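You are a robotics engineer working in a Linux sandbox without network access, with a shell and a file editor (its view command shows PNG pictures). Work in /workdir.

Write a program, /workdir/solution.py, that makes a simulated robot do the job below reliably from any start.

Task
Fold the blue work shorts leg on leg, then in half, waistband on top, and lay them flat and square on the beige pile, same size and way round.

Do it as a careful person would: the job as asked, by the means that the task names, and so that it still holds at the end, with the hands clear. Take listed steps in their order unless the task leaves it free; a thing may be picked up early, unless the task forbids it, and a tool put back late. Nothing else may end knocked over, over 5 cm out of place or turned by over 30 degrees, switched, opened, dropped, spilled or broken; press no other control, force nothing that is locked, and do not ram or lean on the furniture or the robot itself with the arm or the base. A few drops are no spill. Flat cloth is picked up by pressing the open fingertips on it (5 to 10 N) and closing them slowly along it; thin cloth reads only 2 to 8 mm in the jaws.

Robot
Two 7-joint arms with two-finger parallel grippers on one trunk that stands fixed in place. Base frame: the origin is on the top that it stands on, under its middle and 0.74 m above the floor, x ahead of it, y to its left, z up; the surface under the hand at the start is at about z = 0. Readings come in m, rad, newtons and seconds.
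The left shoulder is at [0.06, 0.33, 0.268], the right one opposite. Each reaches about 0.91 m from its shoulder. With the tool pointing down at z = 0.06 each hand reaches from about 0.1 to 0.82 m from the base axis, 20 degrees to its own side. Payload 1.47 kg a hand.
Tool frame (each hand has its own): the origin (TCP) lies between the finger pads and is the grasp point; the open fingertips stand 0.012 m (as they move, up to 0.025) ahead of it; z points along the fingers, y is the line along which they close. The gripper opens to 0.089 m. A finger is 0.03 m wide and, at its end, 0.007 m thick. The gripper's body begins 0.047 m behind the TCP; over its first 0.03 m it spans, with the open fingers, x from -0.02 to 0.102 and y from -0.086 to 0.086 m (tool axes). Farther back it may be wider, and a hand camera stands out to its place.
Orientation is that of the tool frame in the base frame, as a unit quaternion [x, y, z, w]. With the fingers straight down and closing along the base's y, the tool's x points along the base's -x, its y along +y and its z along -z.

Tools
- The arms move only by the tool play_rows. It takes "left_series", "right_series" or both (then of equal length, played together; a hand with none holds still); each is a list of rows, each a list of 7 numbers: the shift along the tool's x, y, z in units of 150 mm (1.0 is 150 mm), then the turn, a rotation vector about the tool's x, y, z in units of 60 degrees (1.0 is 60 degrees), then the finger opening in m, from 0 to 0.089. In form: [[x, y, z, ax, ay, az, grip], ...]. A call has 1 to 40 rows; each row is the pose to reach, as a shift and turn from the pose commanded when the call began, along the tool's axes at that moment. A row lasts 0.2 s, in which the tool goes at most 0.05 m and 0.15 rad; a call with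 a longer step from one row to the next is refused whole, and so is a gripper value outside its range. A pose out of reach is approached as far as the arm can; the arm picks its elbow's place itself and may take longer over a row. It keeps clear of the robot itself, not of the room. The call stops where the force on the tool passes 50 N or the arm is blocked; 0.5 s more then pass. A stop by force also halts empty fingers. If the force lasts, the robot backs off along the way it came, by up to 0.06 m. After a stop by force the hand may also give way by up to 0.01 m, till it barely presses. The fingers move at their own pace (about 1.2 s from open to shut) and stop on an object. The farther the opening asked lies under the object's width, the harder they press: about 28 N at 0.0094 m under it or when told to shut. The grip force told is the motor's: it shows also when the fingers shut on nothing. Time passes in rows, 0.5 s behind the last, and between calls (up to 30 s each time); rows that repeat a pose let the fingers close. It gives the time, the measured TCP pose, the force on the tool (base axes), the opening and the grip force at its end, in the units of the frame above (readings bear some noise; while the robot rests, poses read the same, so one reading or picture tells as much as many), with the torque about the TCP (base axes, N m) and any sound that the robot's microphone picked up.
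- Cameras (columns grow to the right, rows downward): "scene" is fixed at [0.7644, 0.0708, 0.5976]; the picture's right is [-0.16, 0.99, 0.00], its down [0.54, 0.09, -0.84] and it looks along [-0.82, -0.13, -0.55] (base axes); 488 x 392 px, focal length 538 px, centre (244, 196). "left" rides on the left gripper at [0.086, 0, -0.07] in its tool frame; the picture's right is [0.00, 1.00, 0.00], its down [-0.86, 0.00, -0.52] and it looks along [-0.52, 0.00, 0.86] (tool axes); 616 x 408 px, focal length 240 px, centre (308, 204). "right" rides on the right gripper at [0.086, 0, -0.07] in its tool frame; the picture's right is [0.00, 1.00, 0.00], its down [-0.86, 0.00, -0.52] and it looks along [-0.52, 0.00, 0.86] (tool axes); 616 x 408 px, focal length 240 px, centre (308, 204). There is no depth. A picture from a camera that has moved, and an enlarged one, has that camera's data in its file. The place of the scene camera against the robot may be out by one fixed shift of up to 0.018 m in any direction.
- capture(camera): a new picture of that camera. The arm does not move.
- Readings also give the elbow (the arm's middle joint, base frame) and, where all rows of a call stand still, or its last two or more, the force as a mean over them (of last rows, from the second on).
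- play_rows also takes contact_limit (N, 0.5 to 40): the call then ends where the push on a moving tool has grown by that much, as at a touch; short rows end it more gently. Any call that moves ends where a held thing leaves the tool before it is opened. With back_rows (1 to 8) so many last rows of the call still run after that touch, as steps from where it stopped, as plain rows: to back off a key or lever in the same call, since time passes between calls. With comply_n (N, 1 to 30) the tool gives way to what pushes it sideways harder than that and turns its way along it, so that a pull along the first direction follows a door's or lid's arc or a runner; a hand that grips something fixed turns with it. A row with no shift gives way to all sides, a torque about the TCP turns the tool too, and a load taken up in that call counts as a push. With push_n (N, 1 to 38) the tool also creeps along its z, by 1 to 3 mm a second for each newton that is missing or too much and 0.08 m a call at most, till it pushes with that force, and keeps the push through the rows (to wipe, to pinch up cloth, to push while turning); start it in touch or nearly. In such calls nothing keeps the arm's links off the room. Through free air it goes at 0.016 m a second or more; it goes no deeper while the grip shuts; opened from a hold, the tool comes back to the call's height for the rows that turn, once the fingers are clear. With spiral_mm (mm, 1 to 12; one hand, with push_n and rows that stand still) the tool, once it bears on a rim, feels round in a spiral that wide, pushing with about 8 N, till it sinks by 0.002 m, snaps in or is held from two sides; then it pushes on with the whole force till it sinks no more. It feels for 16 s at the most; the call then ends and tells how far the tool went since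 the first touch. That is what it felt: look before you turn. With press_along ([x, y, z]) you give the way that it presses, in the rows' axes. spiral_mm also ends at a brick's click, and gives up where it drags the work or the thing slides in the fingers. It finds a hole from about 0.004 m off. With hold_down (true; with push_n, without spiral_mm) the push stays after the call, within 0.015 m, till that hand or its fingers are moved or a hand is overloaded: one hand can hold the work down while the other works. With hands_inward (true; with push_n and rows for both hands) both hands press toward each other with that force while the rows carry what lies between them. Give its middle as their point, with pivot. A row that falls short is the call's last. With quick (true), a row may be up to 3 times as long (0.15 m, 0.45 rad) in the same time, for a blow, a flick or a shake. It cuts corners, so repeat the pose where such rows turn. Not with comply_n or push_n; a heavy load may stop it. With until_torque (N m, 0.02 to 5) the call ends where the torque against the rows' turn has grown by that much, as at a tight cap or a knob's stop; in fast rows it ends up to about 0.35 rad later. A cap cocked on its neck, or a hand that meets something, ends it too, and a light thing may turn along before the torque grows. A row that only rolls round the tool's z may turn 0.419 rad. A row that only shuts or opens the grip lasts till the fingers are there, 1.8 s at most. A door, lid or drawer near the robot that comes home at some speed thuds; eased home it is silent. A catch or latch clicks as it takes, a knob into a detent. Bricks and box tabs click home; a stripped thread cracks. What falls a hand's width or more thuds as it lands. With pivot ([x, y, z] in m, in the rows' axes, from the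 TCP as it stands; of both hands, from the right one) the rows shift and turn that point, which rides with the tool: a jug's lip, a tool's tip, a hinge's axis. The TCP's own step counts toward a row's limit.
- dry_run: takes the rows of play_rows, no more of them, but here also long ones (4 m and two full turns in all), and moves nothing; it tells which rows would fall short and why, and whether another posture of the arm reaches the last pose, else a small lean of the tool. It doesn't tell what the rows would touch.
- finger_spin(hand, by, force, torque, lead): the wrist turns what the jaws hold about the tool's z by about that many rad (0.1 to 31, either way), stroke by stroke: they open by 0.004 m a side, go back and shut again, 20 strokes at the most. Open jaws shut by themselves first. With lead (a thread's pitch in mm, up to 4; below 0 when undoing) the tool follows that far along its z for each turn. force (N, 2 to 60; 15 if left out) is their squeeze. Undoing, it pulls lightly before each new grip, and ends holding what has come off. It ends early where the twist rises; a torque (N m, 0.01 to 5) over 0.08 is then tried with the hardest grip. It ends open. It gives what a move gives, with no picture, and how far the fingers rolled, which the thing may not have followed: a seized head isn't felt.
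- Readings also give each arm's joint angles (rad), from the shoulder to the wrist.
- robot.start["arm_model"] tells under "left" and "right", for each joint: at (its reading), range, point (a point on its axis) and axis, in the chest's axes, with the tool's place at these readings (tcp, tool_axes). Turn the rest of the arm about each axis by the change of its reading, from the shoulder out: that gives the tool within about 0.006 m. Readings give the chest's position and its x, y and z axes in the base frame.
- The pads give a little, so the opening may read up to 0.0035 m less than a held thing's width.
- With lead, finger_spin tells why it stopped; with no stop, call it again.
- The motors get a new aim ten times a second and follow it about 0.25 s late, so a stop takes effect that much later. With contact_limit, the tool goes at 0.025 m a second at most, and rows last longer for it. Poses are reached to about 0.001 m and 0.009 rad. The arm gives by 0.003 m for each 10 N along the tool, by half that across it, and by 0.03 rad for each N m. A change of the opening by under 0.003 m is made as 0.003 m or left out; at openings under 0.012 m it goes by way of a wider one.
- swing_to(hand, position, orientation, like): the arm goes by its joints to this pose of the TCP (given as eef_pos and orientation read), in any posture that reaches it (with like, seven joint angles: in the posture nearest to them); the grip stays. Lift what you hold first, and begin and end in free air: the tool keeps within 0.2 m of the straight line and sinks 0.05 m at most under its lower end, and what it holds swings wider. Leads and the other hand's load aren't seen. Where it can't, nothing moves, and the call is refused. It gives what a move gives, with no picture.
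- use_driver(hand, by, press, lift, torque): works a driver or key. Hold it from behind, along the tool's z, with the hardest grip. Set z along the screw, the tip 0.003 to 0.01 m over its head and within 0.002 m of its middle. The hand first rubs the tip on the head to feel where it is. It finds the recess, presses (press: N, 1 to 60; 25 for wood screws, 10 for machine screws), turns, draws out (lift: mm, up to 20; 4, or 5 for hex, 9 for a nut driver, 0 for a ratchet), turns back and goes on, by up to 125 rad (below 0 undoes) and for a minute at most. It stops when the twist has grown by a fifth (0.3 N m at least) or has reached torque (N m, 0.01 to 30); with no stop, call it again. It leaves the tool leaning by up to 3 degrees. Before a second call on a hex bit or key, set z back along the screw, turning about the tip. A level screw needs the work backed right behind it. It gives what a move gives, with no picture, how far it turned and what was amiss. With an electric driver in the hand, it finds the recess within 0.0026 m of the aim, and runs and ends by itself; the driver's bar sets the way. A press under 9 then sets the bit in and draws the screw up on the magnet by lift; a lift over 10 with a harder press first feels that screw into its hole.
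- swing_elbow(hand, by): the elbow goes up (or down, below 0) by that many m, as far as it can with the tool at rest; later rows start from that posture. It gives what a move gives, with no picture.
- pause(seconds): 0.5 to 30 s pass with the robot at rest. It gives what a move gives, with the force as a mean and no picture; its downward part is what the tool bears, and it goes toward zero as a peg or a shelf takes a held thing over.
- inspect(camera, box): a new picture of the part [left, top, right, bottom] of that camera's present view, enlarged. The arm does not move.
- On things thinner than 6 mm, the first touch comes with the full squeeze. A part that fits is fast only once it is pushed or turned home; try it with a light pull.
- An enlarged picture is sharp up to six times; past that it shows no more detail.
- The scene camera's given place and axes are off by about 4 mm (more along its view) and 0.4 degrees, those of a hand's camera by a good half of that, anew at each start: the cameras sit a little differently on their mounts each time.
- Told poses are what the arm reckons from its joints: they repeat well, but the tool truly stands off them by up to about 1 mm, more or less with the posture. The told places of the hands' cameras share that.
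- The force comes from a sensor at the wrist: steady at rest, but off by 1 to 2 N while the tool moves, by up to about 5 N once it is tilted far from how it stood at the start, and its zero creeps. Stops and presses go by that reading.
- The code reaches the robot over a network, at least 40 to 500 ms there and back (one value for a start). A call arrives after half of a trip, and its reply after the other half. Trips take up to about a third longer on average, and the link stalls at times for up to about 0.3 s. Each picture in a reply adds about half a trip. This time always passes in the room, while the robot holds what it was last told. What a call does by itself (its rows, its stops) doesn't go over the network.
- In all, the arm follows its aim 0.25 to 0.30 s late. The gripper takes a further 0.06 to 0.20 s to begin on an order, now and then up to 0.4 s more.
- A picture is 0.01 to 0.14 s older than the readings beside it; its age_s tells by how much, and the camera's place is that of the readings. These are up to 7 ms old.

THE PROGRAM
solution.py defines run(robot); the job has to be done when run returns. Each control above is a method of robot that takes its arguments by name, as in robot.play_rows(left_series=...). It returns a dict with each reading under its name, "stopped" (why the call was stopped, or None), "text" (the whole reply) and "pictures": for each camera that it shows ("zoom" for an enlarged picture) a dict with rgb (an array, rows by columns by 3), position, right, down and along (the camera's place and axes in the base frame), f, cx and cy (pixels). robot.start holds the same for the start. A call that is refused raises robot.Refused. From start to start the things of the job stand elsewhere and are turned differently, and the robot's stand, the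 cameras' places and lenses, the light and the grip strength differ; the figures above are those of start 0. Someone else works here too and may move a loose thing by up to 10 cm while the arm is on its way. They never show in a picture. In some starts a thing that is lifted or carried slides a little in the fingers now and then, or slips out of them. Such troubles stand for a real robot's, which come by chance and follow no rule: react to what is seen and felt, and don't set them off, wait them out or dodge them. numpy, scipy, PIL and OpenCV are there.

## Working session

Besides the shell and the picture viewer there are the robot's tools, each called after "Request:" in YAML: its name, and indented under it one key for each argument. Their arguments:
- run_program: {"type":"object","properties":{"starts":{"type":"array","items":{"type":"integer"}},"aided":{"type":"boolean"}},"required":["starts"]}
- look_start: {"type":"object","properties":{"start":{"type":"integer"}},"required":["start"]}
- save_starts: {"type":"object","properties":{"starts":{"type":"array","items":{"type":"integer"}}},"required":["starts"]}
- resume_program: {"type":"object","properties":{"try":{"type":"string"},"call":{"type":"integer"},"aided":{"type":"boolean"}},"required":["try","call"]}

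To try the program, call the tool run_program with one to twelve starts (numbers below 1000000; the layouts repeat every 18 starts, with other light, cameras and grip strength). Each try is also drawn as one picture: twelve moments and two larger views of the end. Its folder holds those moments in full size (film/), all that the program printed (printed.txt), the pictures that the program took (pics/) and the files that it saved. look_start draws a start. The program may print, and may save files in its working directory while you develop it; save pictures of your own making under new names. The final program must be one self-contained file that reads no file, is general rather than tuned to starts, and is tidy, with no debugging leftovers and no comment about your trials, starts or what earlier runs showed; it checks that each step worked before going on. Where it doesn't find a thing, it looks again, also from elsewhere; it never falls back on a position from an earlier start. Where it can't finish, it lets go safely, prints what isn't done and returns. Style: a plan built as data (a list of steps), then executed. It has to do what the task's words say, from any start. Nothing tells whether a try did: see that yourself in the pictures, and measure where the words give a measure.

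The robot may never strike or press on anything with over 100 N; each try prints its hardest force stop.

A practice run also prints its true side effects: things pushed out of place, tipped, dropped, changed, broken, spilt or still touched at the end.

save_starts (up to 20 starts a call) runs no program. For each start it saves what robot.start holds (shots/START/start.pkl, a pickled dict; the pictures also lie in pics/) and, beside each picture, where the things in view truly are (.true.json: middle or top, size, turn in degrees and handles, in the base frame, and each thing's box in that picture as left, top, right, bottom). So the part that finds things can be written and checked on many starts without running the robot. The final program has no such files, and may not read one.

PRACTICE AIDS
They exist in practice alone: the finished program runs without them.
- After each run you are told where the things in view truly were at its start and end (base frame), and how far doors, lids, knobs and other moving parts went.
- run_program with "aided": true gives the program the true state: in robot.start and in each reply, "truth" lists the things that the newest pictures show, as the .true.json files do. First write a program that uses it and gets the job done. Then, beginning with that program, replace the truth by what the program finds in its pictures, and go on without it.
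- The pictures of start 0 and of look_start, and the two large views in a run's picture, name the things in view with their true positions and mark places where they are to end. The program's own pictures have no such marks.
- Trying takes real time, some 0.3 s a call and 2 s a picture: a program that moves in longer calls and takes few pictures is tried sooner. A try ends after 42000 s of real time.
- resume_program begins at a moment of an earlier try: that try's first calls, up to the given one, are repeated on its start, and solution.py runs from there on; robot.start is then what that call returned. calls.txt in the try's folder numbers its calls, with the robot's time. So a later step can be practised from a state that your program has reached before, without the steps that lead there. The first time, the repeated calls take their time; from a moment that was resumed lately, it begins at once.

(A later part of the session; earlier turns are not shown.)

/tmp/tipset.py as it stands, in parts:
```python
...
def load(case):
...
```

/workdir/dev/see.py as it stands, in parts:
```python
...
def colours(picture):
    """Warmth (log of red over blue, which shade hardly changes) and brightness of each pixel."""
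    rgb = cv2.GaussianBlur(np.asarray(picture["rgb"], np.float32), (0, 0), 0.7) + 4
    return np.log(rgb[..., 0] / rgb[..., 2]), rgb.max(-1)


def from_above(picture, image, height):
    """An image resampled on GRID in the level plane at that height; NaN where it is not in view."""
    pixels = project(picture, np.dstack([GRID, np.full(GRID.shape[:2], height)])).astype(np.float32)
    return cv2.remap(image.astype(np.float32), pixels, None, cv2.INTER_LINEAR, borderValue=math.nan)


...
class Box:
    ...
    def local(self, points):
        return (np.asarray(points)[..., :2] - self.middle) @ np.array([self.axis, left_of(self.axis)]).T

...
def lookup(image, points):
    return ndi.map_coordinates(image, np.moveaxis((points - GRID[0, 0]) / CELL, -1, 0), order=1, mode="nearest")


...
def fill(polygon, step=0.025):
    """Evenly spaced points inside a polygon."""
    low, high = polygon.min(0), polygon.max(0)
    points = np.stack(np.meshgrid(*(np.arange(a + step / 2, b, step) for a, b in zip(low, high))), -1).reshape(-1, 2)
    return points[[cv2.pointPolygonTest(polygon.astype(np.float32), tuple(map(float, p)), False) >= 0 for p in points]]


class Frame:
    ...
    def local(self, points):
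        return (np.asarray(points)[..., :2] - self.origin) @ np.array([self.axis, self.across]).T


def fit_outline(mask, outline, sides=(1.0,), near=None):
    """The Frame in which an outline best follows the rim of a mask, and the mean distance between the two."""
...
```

View /tmp/m.png

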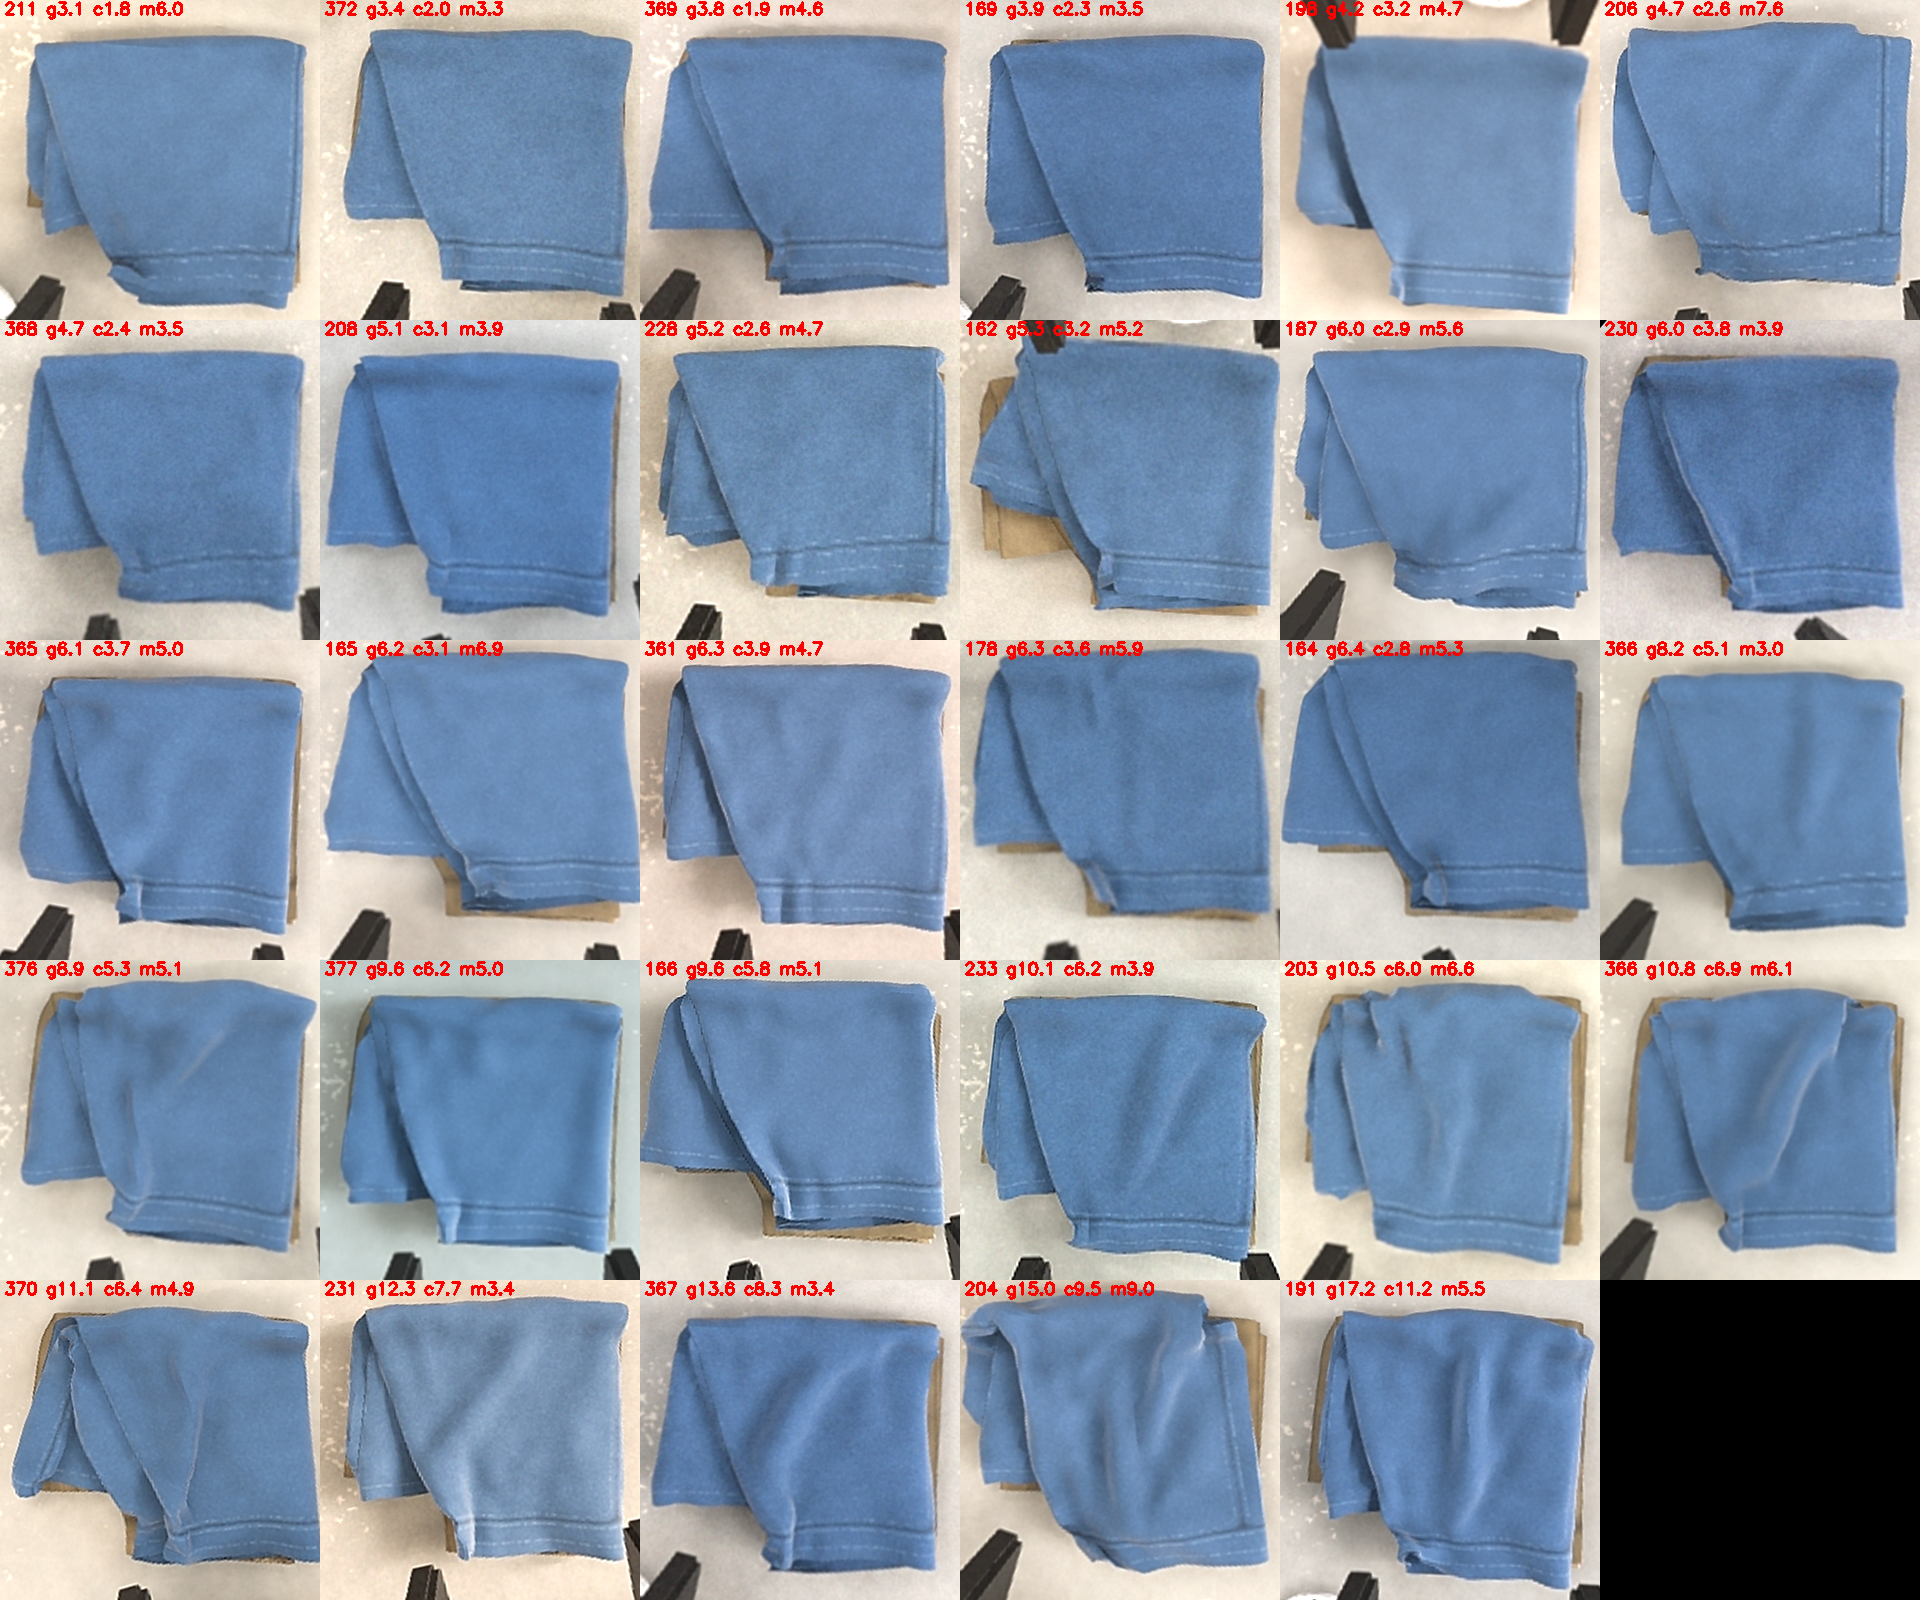

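```bash
cd /workdir; cat > /tmp/ridge3.py <<'E'
import sys,pickle; sys.path.insert(0,'/workdir/dev')
from stages import *
R=pickle.load(open('/tmp/seqs.pk','rb')); FN=pickle.load(open('/tmp/finals.pk','rb'))
def rough(p,F,poly,z):
    light=np.nan_to_num(np.log(from_above(p,colours(p)[1],z)))
    return np.percentile(lookup(ndi.gaussian_gradient_magnitude(light,1.6)/CELL,F.at(fill(poly,0.004))),95)
TOP=np.array([(0.07,0.03),(0.24,0.03),(0.24,0.22),(0.07,0.155)])
rows=[]
for name,F,S in R:
    loc=F.local(GRID[S[0]['mask']]); W=[]
    for s in (0.18,0.25):
        a=loc[abs(loc[:,0]-s)<0.012,1]; W.append(np.ptp(np.percentile(a,[0.5,99.5]))-2*np.interp(s,*SEAM.T))
    strip,m=fit_outline(S[2]['mask'],STRIP,(1.0,),F)
    n=int(S[2]['name'][:3]); f=[x for x in FN if x[0]==name and 0<int(x[1]['name'][:3])-n<25]
    fin=rough(f[0][1],f[0][3],TOP,0.05) if f else np.nan
    rows.append((fin if f else 99,f"{name} x{F.origin[0]:.2f} narrow {np.mean(W):.3f} hips {1000*fit_outline(S[0]['mask'],HIPS)[1]:.1f} stay {rough(S[0],F,TOP,0.008):.1f} mover {rough(S[0],F,TOP*[1,-1],0.008):.1f} strip {rough(S[2],strip,TOP,0.014):.1f} m {1000*m:.1f} final {fin:.1f}"))
for r in sorted(rows): print(r[1])
E
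python3 /tmp/ridge3.py; grep -h "stretch" runs/020_start23[01]/log.txt | cut -c1-80
```

```text
019_start211 x0.16 narrow -0.006 hips 2.0 stay 2.4 mover 2.2 strip 2.6 m 4.2 final 3.0
021_start369 x0.25 narrow -0.008 hips 3.5 stay 2.6 mover 2.1 strip 4.5 m 2.2 final 3.3
021_start372 x0.25 narrow -0.017 hips 2.8 stay 3.3 mover 3.5 strip 2.8 m 3.1 final 3.3
016_start164 x0.22 narrow -0.019 hips 2.9 stay 5.3 mover 6.4 strip 10.3 m 2.2 final 3.9
018_start169 x0.16 narrow -0.018 hips 2.0 stay 6.5 mover 4.7 strip 3.5 m 2.1 final 3.9
018_start198 x0.63 narrow -0.006 hips 3.8 stay 4.1 mover 2.4 strip 6.4 m 1.5 final 4.0
018_start206 x0.17 narrow -0.003 hips 4.3 stay 2.6 mover 2.7 strip 3.4 m 7.2 final 4.2
020_start228 x0.22 narrow -0.017 hips 2.5 stay 11.8 mover 8.1 strip 5.2 m 3.7 final 4.4
021_start368 x0.23 narrow -0.013 hips 3.0 stay 3.0 mover 2.3 strip 4.2 m 2.4 final 4.4
016_start162 x0.60 narrow -0.009 hips 4.3 stay 3.9 mover 2.4 strip 9.7 m 3.5 final 4.8
019_start208 x0.23 narrow -0.016 hips 2.1 stay 8.3 mover 2.4 strip 4.1 m 2.3 final 4.8
016_start165 x0.18 narrow -0.013 hips 2.3 stay 2.7 mover 3.5 strip 16.0 m 2.4 final 5.1
019_start187 x0.16 narrow -0.017 hips 3.7 stay 2.7 mover 2.9 strip 6.0 m 2.3 final 5.4
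020_start230 x0.21 narrow -0.019 hips 3.0 stay 10.6 mover 9.2 strip 11.0 m 2.2 final 5.5
016_start178 x0.20 narrow -0.008 hips 1.7 stay 5.7 mover 3.5 strip 10.1 m 3.3 final 5.7
021_start365 x0.24 narrow -0.025 hips 3.0 stay 6.6 mover 12.9 strip 8.0 m 1.8 final 5.7
021_start361 x0.21 narrow -0.012 hips 2.0 stay 14.1 mover 4.7 strip 13.5 m 2.5 final 6.3
016_start166 x0.24 narrow -0.017 hips 2.1 stay 9.2 mover 10.5 strip 10.7 m 2.6 final 6.6
021_start366 x0.22 narrow -0.020 hips 2.7 stay 7.2 mover 11.1 strip 9.4 m 2.7 final 8.4
021_start376 x0.18 narrow -0.028 hips 5.1 stay 6.5 mover 11.2 strip 9.0 m 3.5 final 8.4
021_start377 x0.27 narrow -0.017 hips 3.6 stay 4.9 mover 5.2 strip 17.6 m 2.0 final 8.6
021_start370 x0.22 narrow -0.044 hips 8.1 stay 5.9 mover 2.8 strip 14.8 m 3.2 final 8.8
020_start233 x0.25 narrow -0.012 hips 2.5 stay 6.5 mover 3.8 strip 13.2 m 2.9 final 10.3
018_start203 x0.21 narrow -0.020 hips 2.7 stay 9.7 mover 6.6 strip 14.0 m 4.5 final 10.5
021_start366 x0.21 narrow -0.026 hips 3.7 stay 10.4 mover 2.4 strip 11.8 m 4.2 final 11.2
020_start231 x0.24 narrow -0.016 hips 3.6 stay 23.0 mover 3.6 strip 16.9 m 2.7 final 12.1
021_start367 x0.21 narrow -0.016 hips 2.5 stay 10.7 mover 13.9 strip 15.9 m 2.8 final 13.2
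018_start204 x0.18 narrow -0.010 hips 2.9 stay 3.5 mover 6.5 strip 20.1 m 6.4 final 14.8
019_start191 x0.16 narrow -0.022 hips 2.9 stay 6.7 mover 15.4 strip 24.0 m 4.7 final 18.2
018_start204 x0.18 narrow -0.008 hips 2.1 stay 6.3 mover 7.7 strip 26.0 m 8.2 final nan
018_start209 x0.18 narrow -0.018 hips 2.2 stay 10.6 mover 11.8 strip 23.2 m 17.1 final nan
019_start187 x0.16 narrow -0.023 hips 3.2 stay 4.7 mover 5.5 strip 27.4 m 6.0 final nan
019_start207 x0.18 narrow -0.013 hips 2.0 stay 7.7 mover 11.1 strip 33.2 m 5.5 final nan
020_start217 x0.17 narrow -0.009 hips 2.1 stay 3.2 mover 5.3 strip 11.4 m 5.9 final nan
021_start362 x0.20 narrow -0.016 hips 2.4 stay 9.8 mover 7.5 strip 8.2 m 2.3 final nan
021_start366 x0.24 narrow -0.015 hips 9.5 stay 9.5 mover 3.5 strip 3.8 m 7.4 final nan
021_start368 x0.24 narrow -0.059 hips 8.9 stay 4.6 mover 8.4 strip 10.0 m 9.1 final nan
[43 t89.2] stretch 0.2875088678741773 1.5204387699619157
[44 t90.0] stretch 0.2925088678741773 1.856033552881878
[45 t90.8] stretch 0.2975088678741773 2.0141783318704056
[46 t91.6] stretch 0.3025088678741773 2.2090594843513722
[47 t92.4] stretch 0.3075088678741773 2.6704204599048063
[60 t126.6] stretch 0.1643973031632424 0.29486073487428666
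[61 t127.4] stretch 0.1743973031632424 0.323539556691839
[62 t128.2] stretch 0.1843973031632424 2.531383823271487
[39 t83.2] stretch 0.3019731525676076 1.5499999999999998
[40 t84.2] stretch 0.3069731525676076 1.5499999999999998
[41 t85.2] stretch 0.3119731525676076 1.95
[42 t86.2] stretch 0.3169731525676076 2.3
[43 t87.1] stretch 0.3219731525676076 2.45
[44 t88.0] stretch 0.3269731525676076 2.9000000000000004
[59 t126.3] stretch 0.14179587094211013 0.17932408032480984
[60 t127.3] stretch 0.15179587094211014 0.34618443358810336
[61 t128.4] stretch 0.16179587094211015 0.2876591244087502
[62 t129.4] stretch 0.17179587094211016 0.20111301601172438
[63 t130.4] stretch 0.18179587094211017 1.3834732923096702
[65 t132.7] stretch 0.18679587094211017 6.2044279273864955
```

```bash
cd /workdir && ls dev && wc -l dev/core.py dev/see.py dev/job.py && cat dev/core.py
```

```text
__pycache__
base.py
build.py
cmd
core.py
dbg.py
exp.py
fin.py
final_021.py
idle
job.py
kin.py
live.py
mockrun.py
mont.py
near.py
old
prim.py
queue
see.py
send
stages.py
t2.py
tops.py
trials.py
variants.py
waitall
wrapper.py.txt
zoom.py
  294 dev/core.py
  203 dev/see.py
  611 dev/job.py
 1108 total
import math
from contextlib import suppress

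import cv2
import numpy as np
from scipy import ndimage as ndi
from scipy.optimize import least_squares
from scipy.spatial.transform import Rotation as Rot

HANDS = ("left", "right")
OTHER = {"left": "right", "right": "left"}
SIDE = {"left": 1.0, "right": -1.0}
OPEN = 0.089
DOWN = np.diag([-1.0, 1.0, -1.0])
MAST = np.array([-0.02, 0.0])
HEADROOM = 0.6


class Trouble(Exception):
    """A step did not work out."""


def unit(v):
    v = np.asarray(v, float)
    return v / max(np.linalg.norm(v), 1e-9)


def wrap(angle):
    return (angle + math.pi) % (2 * math.pi) - math.pi


def heading(v):
    return math.atan2(v[1], v[0])


def toward(angle):
    return np.array([math.cos(angle), math.sin(angle)])


def left_of(v):
    return np.array([-v[1], v[0]])


def matrix(pose):
    """Tool axes of a pose [x, y, z, lean_x, lean_y, yaw].

    The fingers point down, leant by |lean| toward (lean_x, lean_y); yaw is the heading of the camera's side."""
    swing = Rot.from_rotvec([pose[4], -pose[3], 0.0])
    return (swing * Rot.from_rotvec([0.0, 0.0, pose[5] + math.pi])).as_matrix() @ DOWN


def as_pose(position, axes, near_yaw):
    z = axes[:, 2]
    lean = unit(z[:2]) * math.acos(np.clip(-z[2], -1, 1))
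    x = Rot.from_rotvec([-lean[1], lean[0], 0.0]).apply(axes[:, 0])
    return np.r_[position, lean, near_yaw + wrap(heading(x) - near_yaw)]


class Arm:
    """One arm's kinematics, from the model that the robot gives at the start."""

    def __init__(self, start, hand):
        model, chest = start["arm_model"][hand], np.array(start["chest position"])
        self.at, self.range = np.array(model["at"]), np.array(model["range"])
        self.points = np.array(model["point"]) + chest
        self.axes = np.array([unit(a) for a in model["axis"]])
        self.tcp = np.array(model["tcp"]) + chest
        self.tool = Rot.from_matrix(np.array(model["tool_axes"]).T).as_matrix()
        self.shoulder = self.points[0]
        self.overhang = None

    def forward(self, q):
        turns = Rot.from_rotvec(self.axes * (q - self.at)[:, None]).as_matrix()
        R, t, points, axes = np.eye(3), np.zeros(3), [], []
        for turn, point, axis in zip(turns, self.points, self.axes):
            points.append(R @ point + t)
            axes.append(R @ axis)
            t = R @ (point - turn @ point) + t
            R = R @ turn
        return R @ self.tcp + t, R @ self.tool, np.array(points), np.array(axes)

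    def swivel(self, q):
        """Angle of the elbow round the line from shoulder to wrist: 0 on top, positive to the arm's left."""
        points = self.forward(q)[2]
        line = unit(points[4] - points[0])
        left = unit(np.r_[left_of(line), 0.0])
        elbow = points[3] - points[0]
        return math.atan2(elbow @ left, elbow @ np.cross(line, left))

    def solve(self, q, pose, swivel=None, rounds=40):
        """Joint angles for a pose, going from q by the least joint motion; also what is left of the error."""
        axes_wanted = matrix(pose)
        for _ in range(rounds):
            tcp, tool, points, axes = self.forward(q)
            error = np.r_[pose[:3] - tcp, 0.3 * Rot.from_matrix(axes_wanted @ tool.T).as_rotvec()]
            J = np.r_[np.cross(axes, tcp - points).T, 0.3 * axes.T]
            if swivel is not None:
                now = self.swivel(q)
                J = np.r_[J, [[0.1 * (self.swivel(q + 1e-3 * e) - now) / 1e-3 for e in np.eye(7)]]]
                error = np.r_[error, 0.1 * (swivel - now)]
            if np.linalg.norm(error) < 5e-4:
                break
            step = J.T @ np.linalg.solve(J @ J.T + 1e-4 * np.eye(len(J)), error)
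            q = np.clip(q + step * min(1.0, 0.3 / abs(step).max()), *self.range.T)
        return q, np.linalg.norm(error)

    def links(self, q):
        """Points along the arm from the shoulder to the TCP, and in the housings beside the elbow and the wrist."""
        tcp, _, p, axes = self.forward(q)
        crook = p[4] + 0.26 * axes[4] * np.sign(axes[4] @ (p[3] - p[4]))
        chain = np.array([p[0], p[2], p[3], crook, p[4], p[6], tcp])
        housings = np.array([p[k] + out * axes[k] for k in (3, 5) for out in (-0.04, 0.04)])
        return np.concatenate([np.linspace(a, b, 7) for a, b in zip(chain, chain[1:])]), housings

    def bearing(self, point):
        return heading(np.asarray(point)[:2] - self.shoulder[:2])

    def room(self, points):
        """How far points are from the space over the table's end in which furniture may hang."""
        if self.overhang is None:
            return np.full(len(points), np.inf)
        normal, limit = self.overhang
        return np.hypot(np.maximum(limit - points[:, :2] @ normal, 0), np.maximum(HEADROOM - points[:, 2], 0))

    def pose(self, point, yaw=None, level=False):
        """Fingers down at a point, leant toward or away from the shoulder only as far as reach and headroom need.
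        With level, they lean about the line along which they close, so that both tips meet the table."""
        bearing = self.bearing(point)
        yaw = bearing if yaw is None else bearing + wrap(yaw - bearing)
        slant = wrap(2 * (yaw - bearing)) / 2
        leans, up = np.radians(np.arange(-40, 110, 0.5))[:, None], np.array([0.0, 0.0, 1.0])
        out, way = (np.r_[toward(bearing + turn), 0.0] for turn in (0.0, slant if level and abs(slant) < 1.0 else 0.0))
        back = point + 0.247 * (up * np.cos(leans) - way * np.sin(leans))
        wrist = np.linalg.norm(back - 0.076 * (out * np.cos(leans) + up * np.sin(leans)) - self.shoulder, axis=1)
        miss = np.maximum(np.maximum(0.185 - wrist, wrist - 0.61), 0) + 0.03 * np.maximum(0.105 - self.room(back), 0)
        return np.r_[point, leans[np.argmin(1000 * miss + abs(leans[:, 0])), 0] * way[:2], yaw]


class Rig:
    """Both arms: paths as lists of poses, grips and pictures."""

    def __init__(self, robot):
        self.robot, self.reading = robot, robot.start
        self.arm = {h: Arm(robot.start, h) for h in HANDS}
        self.grip = {h: OPEN for h in HANDS}
        self.tucked = set()
        self.yaw = {h: self.arm[h].bearing(self.read(h, "eef_pos")) for h in HANDS}

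    def read(self, hand, key):
        return np.array(self.reading[f"{hand}_{key}"], float)

    def where(self, hand):
        axes = Rot.from_quat(self.read(hand, "orientation")).as_matrix()
        return as_pose(self.read(hand, "eef_pos"), axes, self.yaw[hand])

    def shifted(self, hand, shift):
        here = self.where(hand)
        return self.arm[hand].pose(here[:3] + shift, here[5])

    def take(self, reading):
        self.reading = reading
        if reading["stopped"]:
            raise Trouble(reading["stopped"])

    def picture(self, camera):
        return self.robot.capture(camera=camera)["pictures"][camera]

    def play(self, poses, grips=None, **options):
        """Plays one pose a row for each hand named, with the given openings or else with the grips as they are."""
        while True:
            count = min(39, *map(len, poses.values()))
            for hand in poses if grips is None else ():
                count = self.set_elbow(hand, poses[hand][:count])
            series = {}
            for hand, path in poses.items():
                base, widths = self.where(hand), grips[hand] if grips else [self.grip[hand]] * count
                axes = matrix(base)
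                series[hand + "_series"] = [
                    [*axes.T @ (p[:3] - base[:3]) / 0.15, *Rot.from_matrix(axes.T @ matrix(p)).as_rotvec() / math.radians(60), width]
                    for p, width in zip(path, widths)]
                self.yaw[hand], self.grip[hand] = path[count - 1][5], widths[-1]
            self.take(self.robot.play_rows(**{name: np.array(rows).tolist() for name, rows in series.items()}, **options))
            if grips is None and any(np.linalg.norm((self.where(h) - p[count - 1])[:3]) > 0.045 for h, p in poses.items()):
                raise Trouble("a hand fell short of its place")
            if count == len(path):
                return
            poses = {h: [(self.where(h) + rest[count]) / 2, *rest[count:]] for h, rest in poses.items()}

    def strain(self, hand, q, path):
        """For each pose of a path followed from q: by how much the arm misses the pose, or comes too near the mast,
        what overhangs the table's end, or a posture in which its elbow may flip over."""
        arm, strains = self.arm[hand], []
        for before, pose in zip([path[0], *path], path):
            q, error = arm.solve(arm.solve(q, (before + pose) / 2, rounds=4)[0], pose, rounds=6)
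            (links, housings), swivel = arm.links(q), arm.swivel(q)
            faults = [error - 0.003, 0.095 - np.linalg.norm(links[:, :2] - MAST, axis=1).min(), 0.05 * (abs(swivel) - 1.3),
                      0.02 * (abs(q[2]) - (2.2 if hand in self.tucked else 1.5))]
            if hand in self.tucked:
                room = arm.room(np.r_[links, housings]).min()
                faults += [3 * (0.08 - room), 0.1 * (SIDE[hand] * swivel + 0.3), 0.15 * (q[1] + 0.45)]
            strains.append(np.maximum(faults, 0).sum())
        return np.array(strains)

    def set_elbow(self, hand, path):
        """Raises or lowers the elbow if the path needs it; gives the number of rows for which that will do."""
        arm, q, here = self.arm[hand], self.read(hand, "joint angles"), self.where(hand)
        strains, postures = [self.strain(hand, q, [here, *path])], [q]
        if strains[0].max() < 0.008:
            return len(path)
        for swivel in np.sign(arm.swivel(q)) * np.array([0.5, 0.3, 0.7, 0.15, 0.03, 0.9, 1.1]):
            postures.append(arm.solve(q, here, swivel)[0])
            strains.append(self.strain(hand, postures[-1], [here, *path]))
        strains = np.array(strains)
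        least = np.minimum(np.minimum.accumulate(strains, axis=1), strains[:, 0].min())
        excess = np.c_[strains - least, np.ones(len(strains))] > 0.02
        rows = excess.argmax(1) - 1
        best = np.argmax(rows - strains.sum(1) + 0.05 * (np.arange(len(rows)) == 0))
        rise = arm.forward(postures[best])[2][3, 2] - arm.forward(q)[2][3, 2]
        if abs(rise) > 0.004:
            self.take(self.robot.swing_elbow(hand=hand, by=float(rise)))
        return max(rows[best], min(2, len(path)))

    def move(self, ways, speed=0.2, ease=False, **options):
        """Goes through the given poses (as many for each hand) at up to speed m/s."""
        knots = {h: np.array([self.where(h), *way]) for h, way in ways.items()}
        steps = [np.diff(k, axis=0) for k in knots.values()]
        length = np.max([np.maximum(np.linalg.norm(s[:, :3], axis=1), np.linalg.norm(s[:, 3:], axis=1) / 3.1)
                         for s in steps], axis=0)
        rows = np.maximum(length / (0.2 * speed), 1e-3)
        marks = np.r_[0, np.cumsum(rows if ease else np.ceil(rows))]
        if ease:
            count = math.ceil(marks[-1]) + 2
            pace = np.minimum(np.minimum(np.arange(1, count + 1), np.arange(count, 0, -1)), 3.0)
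            ticks = np.cumsum(pace) / pace.sum() * marks[-1]
        else:
            ticks = np.arange(1, marks[-1] + 1)
        if speed > 0.22:
            options["quick"] = True
        self.play({h: np.array([np.interp(ticks, marks, column) for column in k.T]).T for h, k in knots.items()}, **options)

    def set_grips(self, widths):
        self.play({h: [self.where(h)] for h in widths}, {h: [w] for h, w in widths.items()})

    def swing(self, hand, pose, like=None):
        """Goes to a pose by the joints, into the posture given or else with the elbow up or tucked."""
        arm = self.arm[hand]
        if like is None:
            upright, swivel = arm.pose(pose[:3]), -0.7 * SIDE[hand] * (hand in self.tucked)
            like = arm.solve(np.array([-SIDE[hand] * arm.bearing(pose), -0.2, 0.0, 2.1, 0.0, 1.2, 0.0]), upright, 0.0)[0]
            for share in (0.33, 0.67, 1.0):
                like = arm.solve(like, upright + share * (pose - upright), share * swivel)[0]
        reading = self.robot.swing_to(hand=hand, position=pose[:3].tolist(), like=like.tolist(),
                                      orientation=Rot.from_matrix(matrix(pose)).as_quat().tolist())
        self.yaw[hand] = pose[5]
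        self.take(reading)

    def make_room(self, hand, point):
        """Takes the other hand aside if it is near a point that this one has to reach."""
        other = OTHER[hand]
        pose = self.where(other)
        if SIDE[other] * (pose[1] - point[1]) < 0.24:
            y = np.clip(point[1] + 0.3 * SIDE[other], -0.55, 0.55)
            self.swing_both({other: self.arm[other].pose([0.42, y, 0.2])})

    def tuck(self, hand):
        """Keeps the elbow inward from now on. An elbow that has to pass over the top for that does it with the arm
        pointing inward, where it stands out least."""
        arm, here = self.arm[hand], self.where(hand)
        if hand not in self.tucked and self.read(hand, "joint angles")[1] > -0.2:
            pose = arm.pose([*arm.shoulder[:2] + 0.52 * toward(-1.1 * SIDE[hand]), 0.3], here[5] - 0.5 * SIDE[hand])
            self.make_room(hand, pose)
            self.move({hand: [pose]}, 0.4)
            q = self.read(hand, "joint angles")
            with suppress(self.robot.Refused):
                self.swing(hand, pose, arm.solve(np.r_[-1.3, -0.45, 2.0, q[3:]], pose, -0.45 * SIDE[hand])[0])
        self.tucked.add(hand)

    def duck(self):
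        """Lowers the elbow of an arm that was blocked, which takes it off what it met."""
        for hand in HANDS:
            if f"({hand} hand): the arm was blocked" in (self.reading.get("stopped") or ""):
                with suppress(self.robot.Refused):
                    self.reading = self.robot.swing_elbow(hand=hand, by=-0.05)

    def swing_both(self, goals):
        """Swings the hands to their poses one after the other, and goes straight where no such way is found."""
        waiting = {h: p for h, p in goals.items() if np.linalg.norm(p - self.where(h)) > 0.03}
        for hand in 2 * list(waiting):
            if hand in waiting:
                with suppress(self.robot.Refused):
                    self.swing(hand, waiting[hand])
                    del waiting[hand]
        if waiting:
            self.move({h: [p] for h, p in waiting.items()}, 0.3)
```

```bash
cd /workdir && cat dev/see.py
```

```text
from core import *

CELL = 0.0025
GRID = np.stack(np.meshgrid(np.arange(-0.2, 0.9, CELL), np.arange(-0.9, 0.9, CELL), indexing="ij"), -1)
PILE_TOP = 0.032
SEAM = np.array([(0, 0.187), (0.04, 0.187), (0.10, 0.217), (0.16, 0.244), (0.22, 0.263), (0.28, 0.275), (0.465, 0.295)])
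LENGTH, CROTCH, FOLD = 0.47, 0.29, 0.267
HIPS = np.r_[SEAM[4::-1], SEAM[:5] * [1, -1]]
STRIP = np.r_[SEAM[5::-1], [(0, 0), (CROTCH - 0.03, 0)]]
FOLDED = np.array([(0, 0), (FOLD, 0), (FOLD, 0.275), (0.075, 0.29), (0.075, 0.205), (0.04, 0.187), (0, 0.187), (0, 0)])
POSTS = [((0.06, 0.33), 0.07), ((0.06, -0.33), 0.07), (MAST, 0.05)]


def project(picture, points):
    offset = points - np.array(picture["position"])
    depth = np.maximum(offset @ np.array(picture["along"]), 1e-3)
    return np.stack([picture["cx"] - 0.5 + picture["f"] * (offset @ np.array(picture["right"])) / depth,
                     picture["cy"] - 0.5 + picture["f"] * (offset @ np.array(picture["down"])) / depth], -1)


def colours(picture):
    """Warmth (log of red over blue, which shade hardly changes) and brightness of each pixel."""
    rgb = cv2.GaussianBlur(np.asarray(picture["rgb"], np.float32), (0, 0), 0.7) + 4
    return np.log(rgb[..., 0] / rgb[..., 2]), rgb.max(-1)


def from_above(picture, image, height):
    """An image resampled on GRID in the level plane at that height; NaN where it is not in view."""
    pixels = project(picture, np.dstack([GRID, np.full(GRID.shape[:2], height)])).astype(np.float32)
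    return cv2.remap(image.astype(np.float32), pixels, None, cv2.INTER_LINEAR, borderValue=math.nan)


def table_tone(picture):
    """Warmth and brightness of the bare table: the commonest bright tone just in front of the robot."""
    near = (abs(GRID[..., 0] - 0.33) < 0.2) & (abs(GRID[..., 1]) < 0.42)
    warmth, light = (from_above(picture, image, 0.0)[near] for image in colours(picture))
    bright = light > 0.7 * np.nanpercentile(light, 90)
    counts, edges = np.histogram(warmth[bright], np.arange(-0.35, 0.35, 0.005))
    tone = edges[np.argmax(ndi.gaussian_filter1d(counts.astype(float), 2))] + 0.0025
    return tone, np.median(light[bright & (abs(warmth - tone) < 0.03)])


def blueness(picture, tone):
    """1 on blue cloth and 0 elsewhere."""
    warmth, light = colours(picture)
    core = ndi.binary_opening((warmth < tone[0] - 0.42) & (light > 0.1 * tone[1]), np.ones((2, 2)))
    return ndi.binary_dilation(core, iterations=2) & (warmth < tone[0] - 0.25)


def area(mask):
    return mask.sum() * CELL ** 2


def largest(mask):
    labels, count = ndi.label(mask)
    return labels == 1 + np.argmax(np.bincount(labels.ravel())[1:]) if count else mask


def silhouette(picture, tone):
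    """For each pixel: 1 on the hanging cloth, -1 beside it, and 0 where the camera's own fingers may hide it."""
    warmth, light = colours(picture)
    bluish = warmth < tone[0] - np.interp(light / tone[1], [0.1, 0.5], [0.07, 0.2])
    blue = ndi.binary_opening(ndi.binary_closing(bluish, iterations=1), iterations=2)
    blue = ndi.binary_propagation(ndi.binary_opening(blue & (warmth < tone[0] - 0.3), iterations=4), mask=blue)
    blue = ndi.binary_dilation(ndi.binary_fill_holes(ndi.binary_closing(blue, iterations=3)), iterations=2)
    hidden = light < 0.35 * tone[1]
    hidden[:int(picture["cy"] + 0.08 * picture["f"])] = False
    hidden = ndi.binary_dilation(ndi.binary_opening(hidden & ~blue, iterations=2), iterations=5)
    return np.where(blue, 1, np.where(hidden, 0, -1))


class Box:
    """A rectangle on the table plane: its middle, its first axis and its size along and across that axis."""

    def __init__(self, middle, axis, size):
        self.middle, self.axis, self.size = np.array(middle), np.array(axis), np.array(size)

    def local(self, points):
        return (np.asarray(points)[..., :2] - self.middle) @ np.array([self.axis, left_of(self.axis)]).T

    def inside(self, points):
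        """How far points are inside the rectangle (negative outside)."""
        return (self.size / 2 - abs(self.local(points))).min(-1)


def warm_mask(picture, tone):
    warmth, light = (from_above(picture, image, PILE_TOP - 0.006) for image in colours(picture))
    return ndi.binary_opening((warmth > tone[0] + 0.17) & (light > 0.25 * tone[1]), iterations=3)


def find_table(pictures, tones):
    """The rectangle along whose sides the table's tone ends most sharply. The pile's rim is left out of that:
    it is the largest warm patch that lies wholly near the robot."""
    step, reach = 0.0075, 1.05
    bins = np.arange(-reach, reach, step)
    views = []
    for hand, picture in pictures.items():
        warmth, light = (ndi.gaussian_filter(from_above(picture, image, 0.0), 1.5) for image in colours(picture))
        warmth, light = warmth - tones[hand][0], np.log(light / tones[hand][1])
        warm = warm_mask(picture, tones[hand])
        far = warm & (np.linalg.norm(GRID - (0.35, 0.0), axis=-1) > 0.7)
        pile = ndi.binary_dilation(largest(warm & ~ndi.binary_propagation(far, mask=warm)), iterations=8)
        views.append((np.where(pile, math.nan, warmth / 0.04 - light / 0.2),
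                      (pile | (abs(warmth) < 0.1) & (light > -0.6)) & (SIDE[hand] * GRID[..., 1] > 0)))
    best = (-np.inf, None)
    for angle in np.radians(np.arange(-45, 45, 1.0)):
        axes = np.array([toward(angle), left_of(toward(angle))])
        cells = ((np.stack(np.meshgrid(bins, bins, indexing="ij"), -1) @ axes - GRID[0, 0]) / CELL).astype(np.float32)
        edges = np.zeros((2, 2, len(bins), len(bins)))
        for floorness, tablelike in views:
            f, ok = (cv2.remap(m.astype(np.float32), cells[..., 1], cells[..., 0], cv2.INTER_NEAREST) for m in (floorness, tablelike))
            for k in (0, 1):
                for end, out in enumerate((-1, 1)):
                    rise = np.nan_to_num(np.roll(f, -out, k) - np.roll(f, out, k))
                    edge = np.clip(rise - 0.3, 0, 1) * np.roll(ok, out, k) * np.roll(ok, 4 * out, k) * np.roll(ok, 8 * out, k)
                    edges[k, end] += edge.T if k else edge
        seed = np.searchsorted(bins, axes @ [0.25, 0.0])
        spans = [[c - 25, c + 25] for c in seed]
        scores = np.zeros((2, 2))
        for k in (0, 1, 0, 1):
            lines = edges[k][..., slice(*spans[1 - k])].sum(-1)
            spans[k] = [np.argmax(lines[0, :seed[k] - 20]), seed[k] + 20 + np.argmax(lines[1, seed[k] + 20:])]
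            scores[k] = lines[[0, 1], spans[k]]
        if scores.sum() > best[0]:
            ends = bins[np.array(spans)]
            best = (scores.sum(), Box(ends.mean(1) @ axes, axes[0], ends[:, 1] - ends[:, 0]))
    return best[1]


def cloth_mask(picture, tone, table, height):
    mask = (from_above(picture, blueness(picture, tone), height) > 0.5) & (table.inside(GRID) > 0.004)
    return ndi.binary_fill_holes(largest(mask))


def pile_mask(picture, tone, table):
    return ndi.binary_fill_holes(largest(warm_mask(picture, tone) & (table.inside(GRID) > 0.01)))


def depth_map(mask):
    """How far each cell of GRID is inside a mask (negative outside)."""
    return CELL * np.where(mask, ndi.distance_transform_edt(mask) - 0.5, 0.5 - ndi.distance_transform_edt(~mask))


def lookup(image, points):
    return ndi.map_coordinates(image, np.moveaxis((points - GRID[0, 0]) / CELL, -1, 0), order=1, mode="nearest")


def trace(corners, step=0.015):
    """Evenly spaced points along a polyline."""
    corners = np.asarray(corners, float)
    marks = np.r_[0, np.cumsum(np.linalg.norm(np.diff(corners, axis=0), axis=1))]
    ticks = np.linspace(0, marks[-1], round(marks[-1] / step) + 1)
    return np.array([np.interp(ticks, marks, column) for column in corners.T]).T


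def fill(polygon, step=0.025):
    """Evenly spaced points inside a polygon."""
    low, high = polygon.min(0), polygon.max(0)
    points = np.stack(np.meshgrid(*(np.arange(a + step / 2, b, step) for a, b in zip(low, high))), -1).reshape(-1, 2)
    return points[[cv2.pointPolygonTest(polygon.astype(np.float32), tuple(map(float, p)), False) >= 0 for p in points]]


class Frame:
    """Where a pair of shorts lies: the middle of the waist edge, the way to the hems, and to which side of that
    way (+1: left) the second coordinate counts."""

    def __init__(self, origin, angle, side=1.0):
        self.origin, self.angle, self.side = np.asarray(origin, float), angle, side
        self.axis = toward(angle)
        self.across = side * left_of(self.axis)

    def at(self, local):
        return self.origin + np.asarray(local) @ np.array([self.axis, self.across])

    def local(self, points):
        return (np.asarray(points)[..., :2] - self.origin) @ np.array([self.axis, self.across]).T


def fit_outline(mask, outline, sides=(1.0,), near=None):
    """The Frame in which an outline best follows the rim of a mask, and the mean distance between the two."""
    if mask.sum() < 100:
        return None, np.inf
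    depth, line, body = depth_map(mask), trace(outline), fill(outline, 0.06)

    def misfits(frame):
        return np.r_[lookup(depth, frame.at(line)), np.minimum(lookup(depth, frame.at(body)), 0)]

    origins = GRID[(depth > 0) & (depth < CELL)][::3, None]
    angles = np.radians(np.arange(0, 360, 6))
    if near:
        origins = origins[np.argsort(np.linalg.norm(origins[:, 0] - near.origin, axis=1))[:30]]
        angles = near.angle + np.radians(np.arange(-18, 19, 6))
    guesses = []
    for side in sides:
        for angle in angles:
            turned = Frame(np.zeros(2), angle, side)
            costs = (np.minimum(abs(lookup(depth, origins + turned.at(line[::2]))), 0.03).mean(1)
                     + np.clip(-lookup(depth, origins + turned.at(body)), 0, 0.03).mean(1))
            guesses.append((costs.min(), np.r_[origins[costs.argmin(), 0], angle], side))
    _, guess, side = min(guesses, key=lambda g: g[0])
    x = least_squares(lambda x: misfits(Frame(x[:2], x[2], side)), guess, loss="soft_l1", f_scale=0.004, x_scale=[1, 1, 5]).x
    frame = Frame(x[:2], wrap(x[2]), side)
    return frame, abs(misfits(frame)).sum() / len(line)
```

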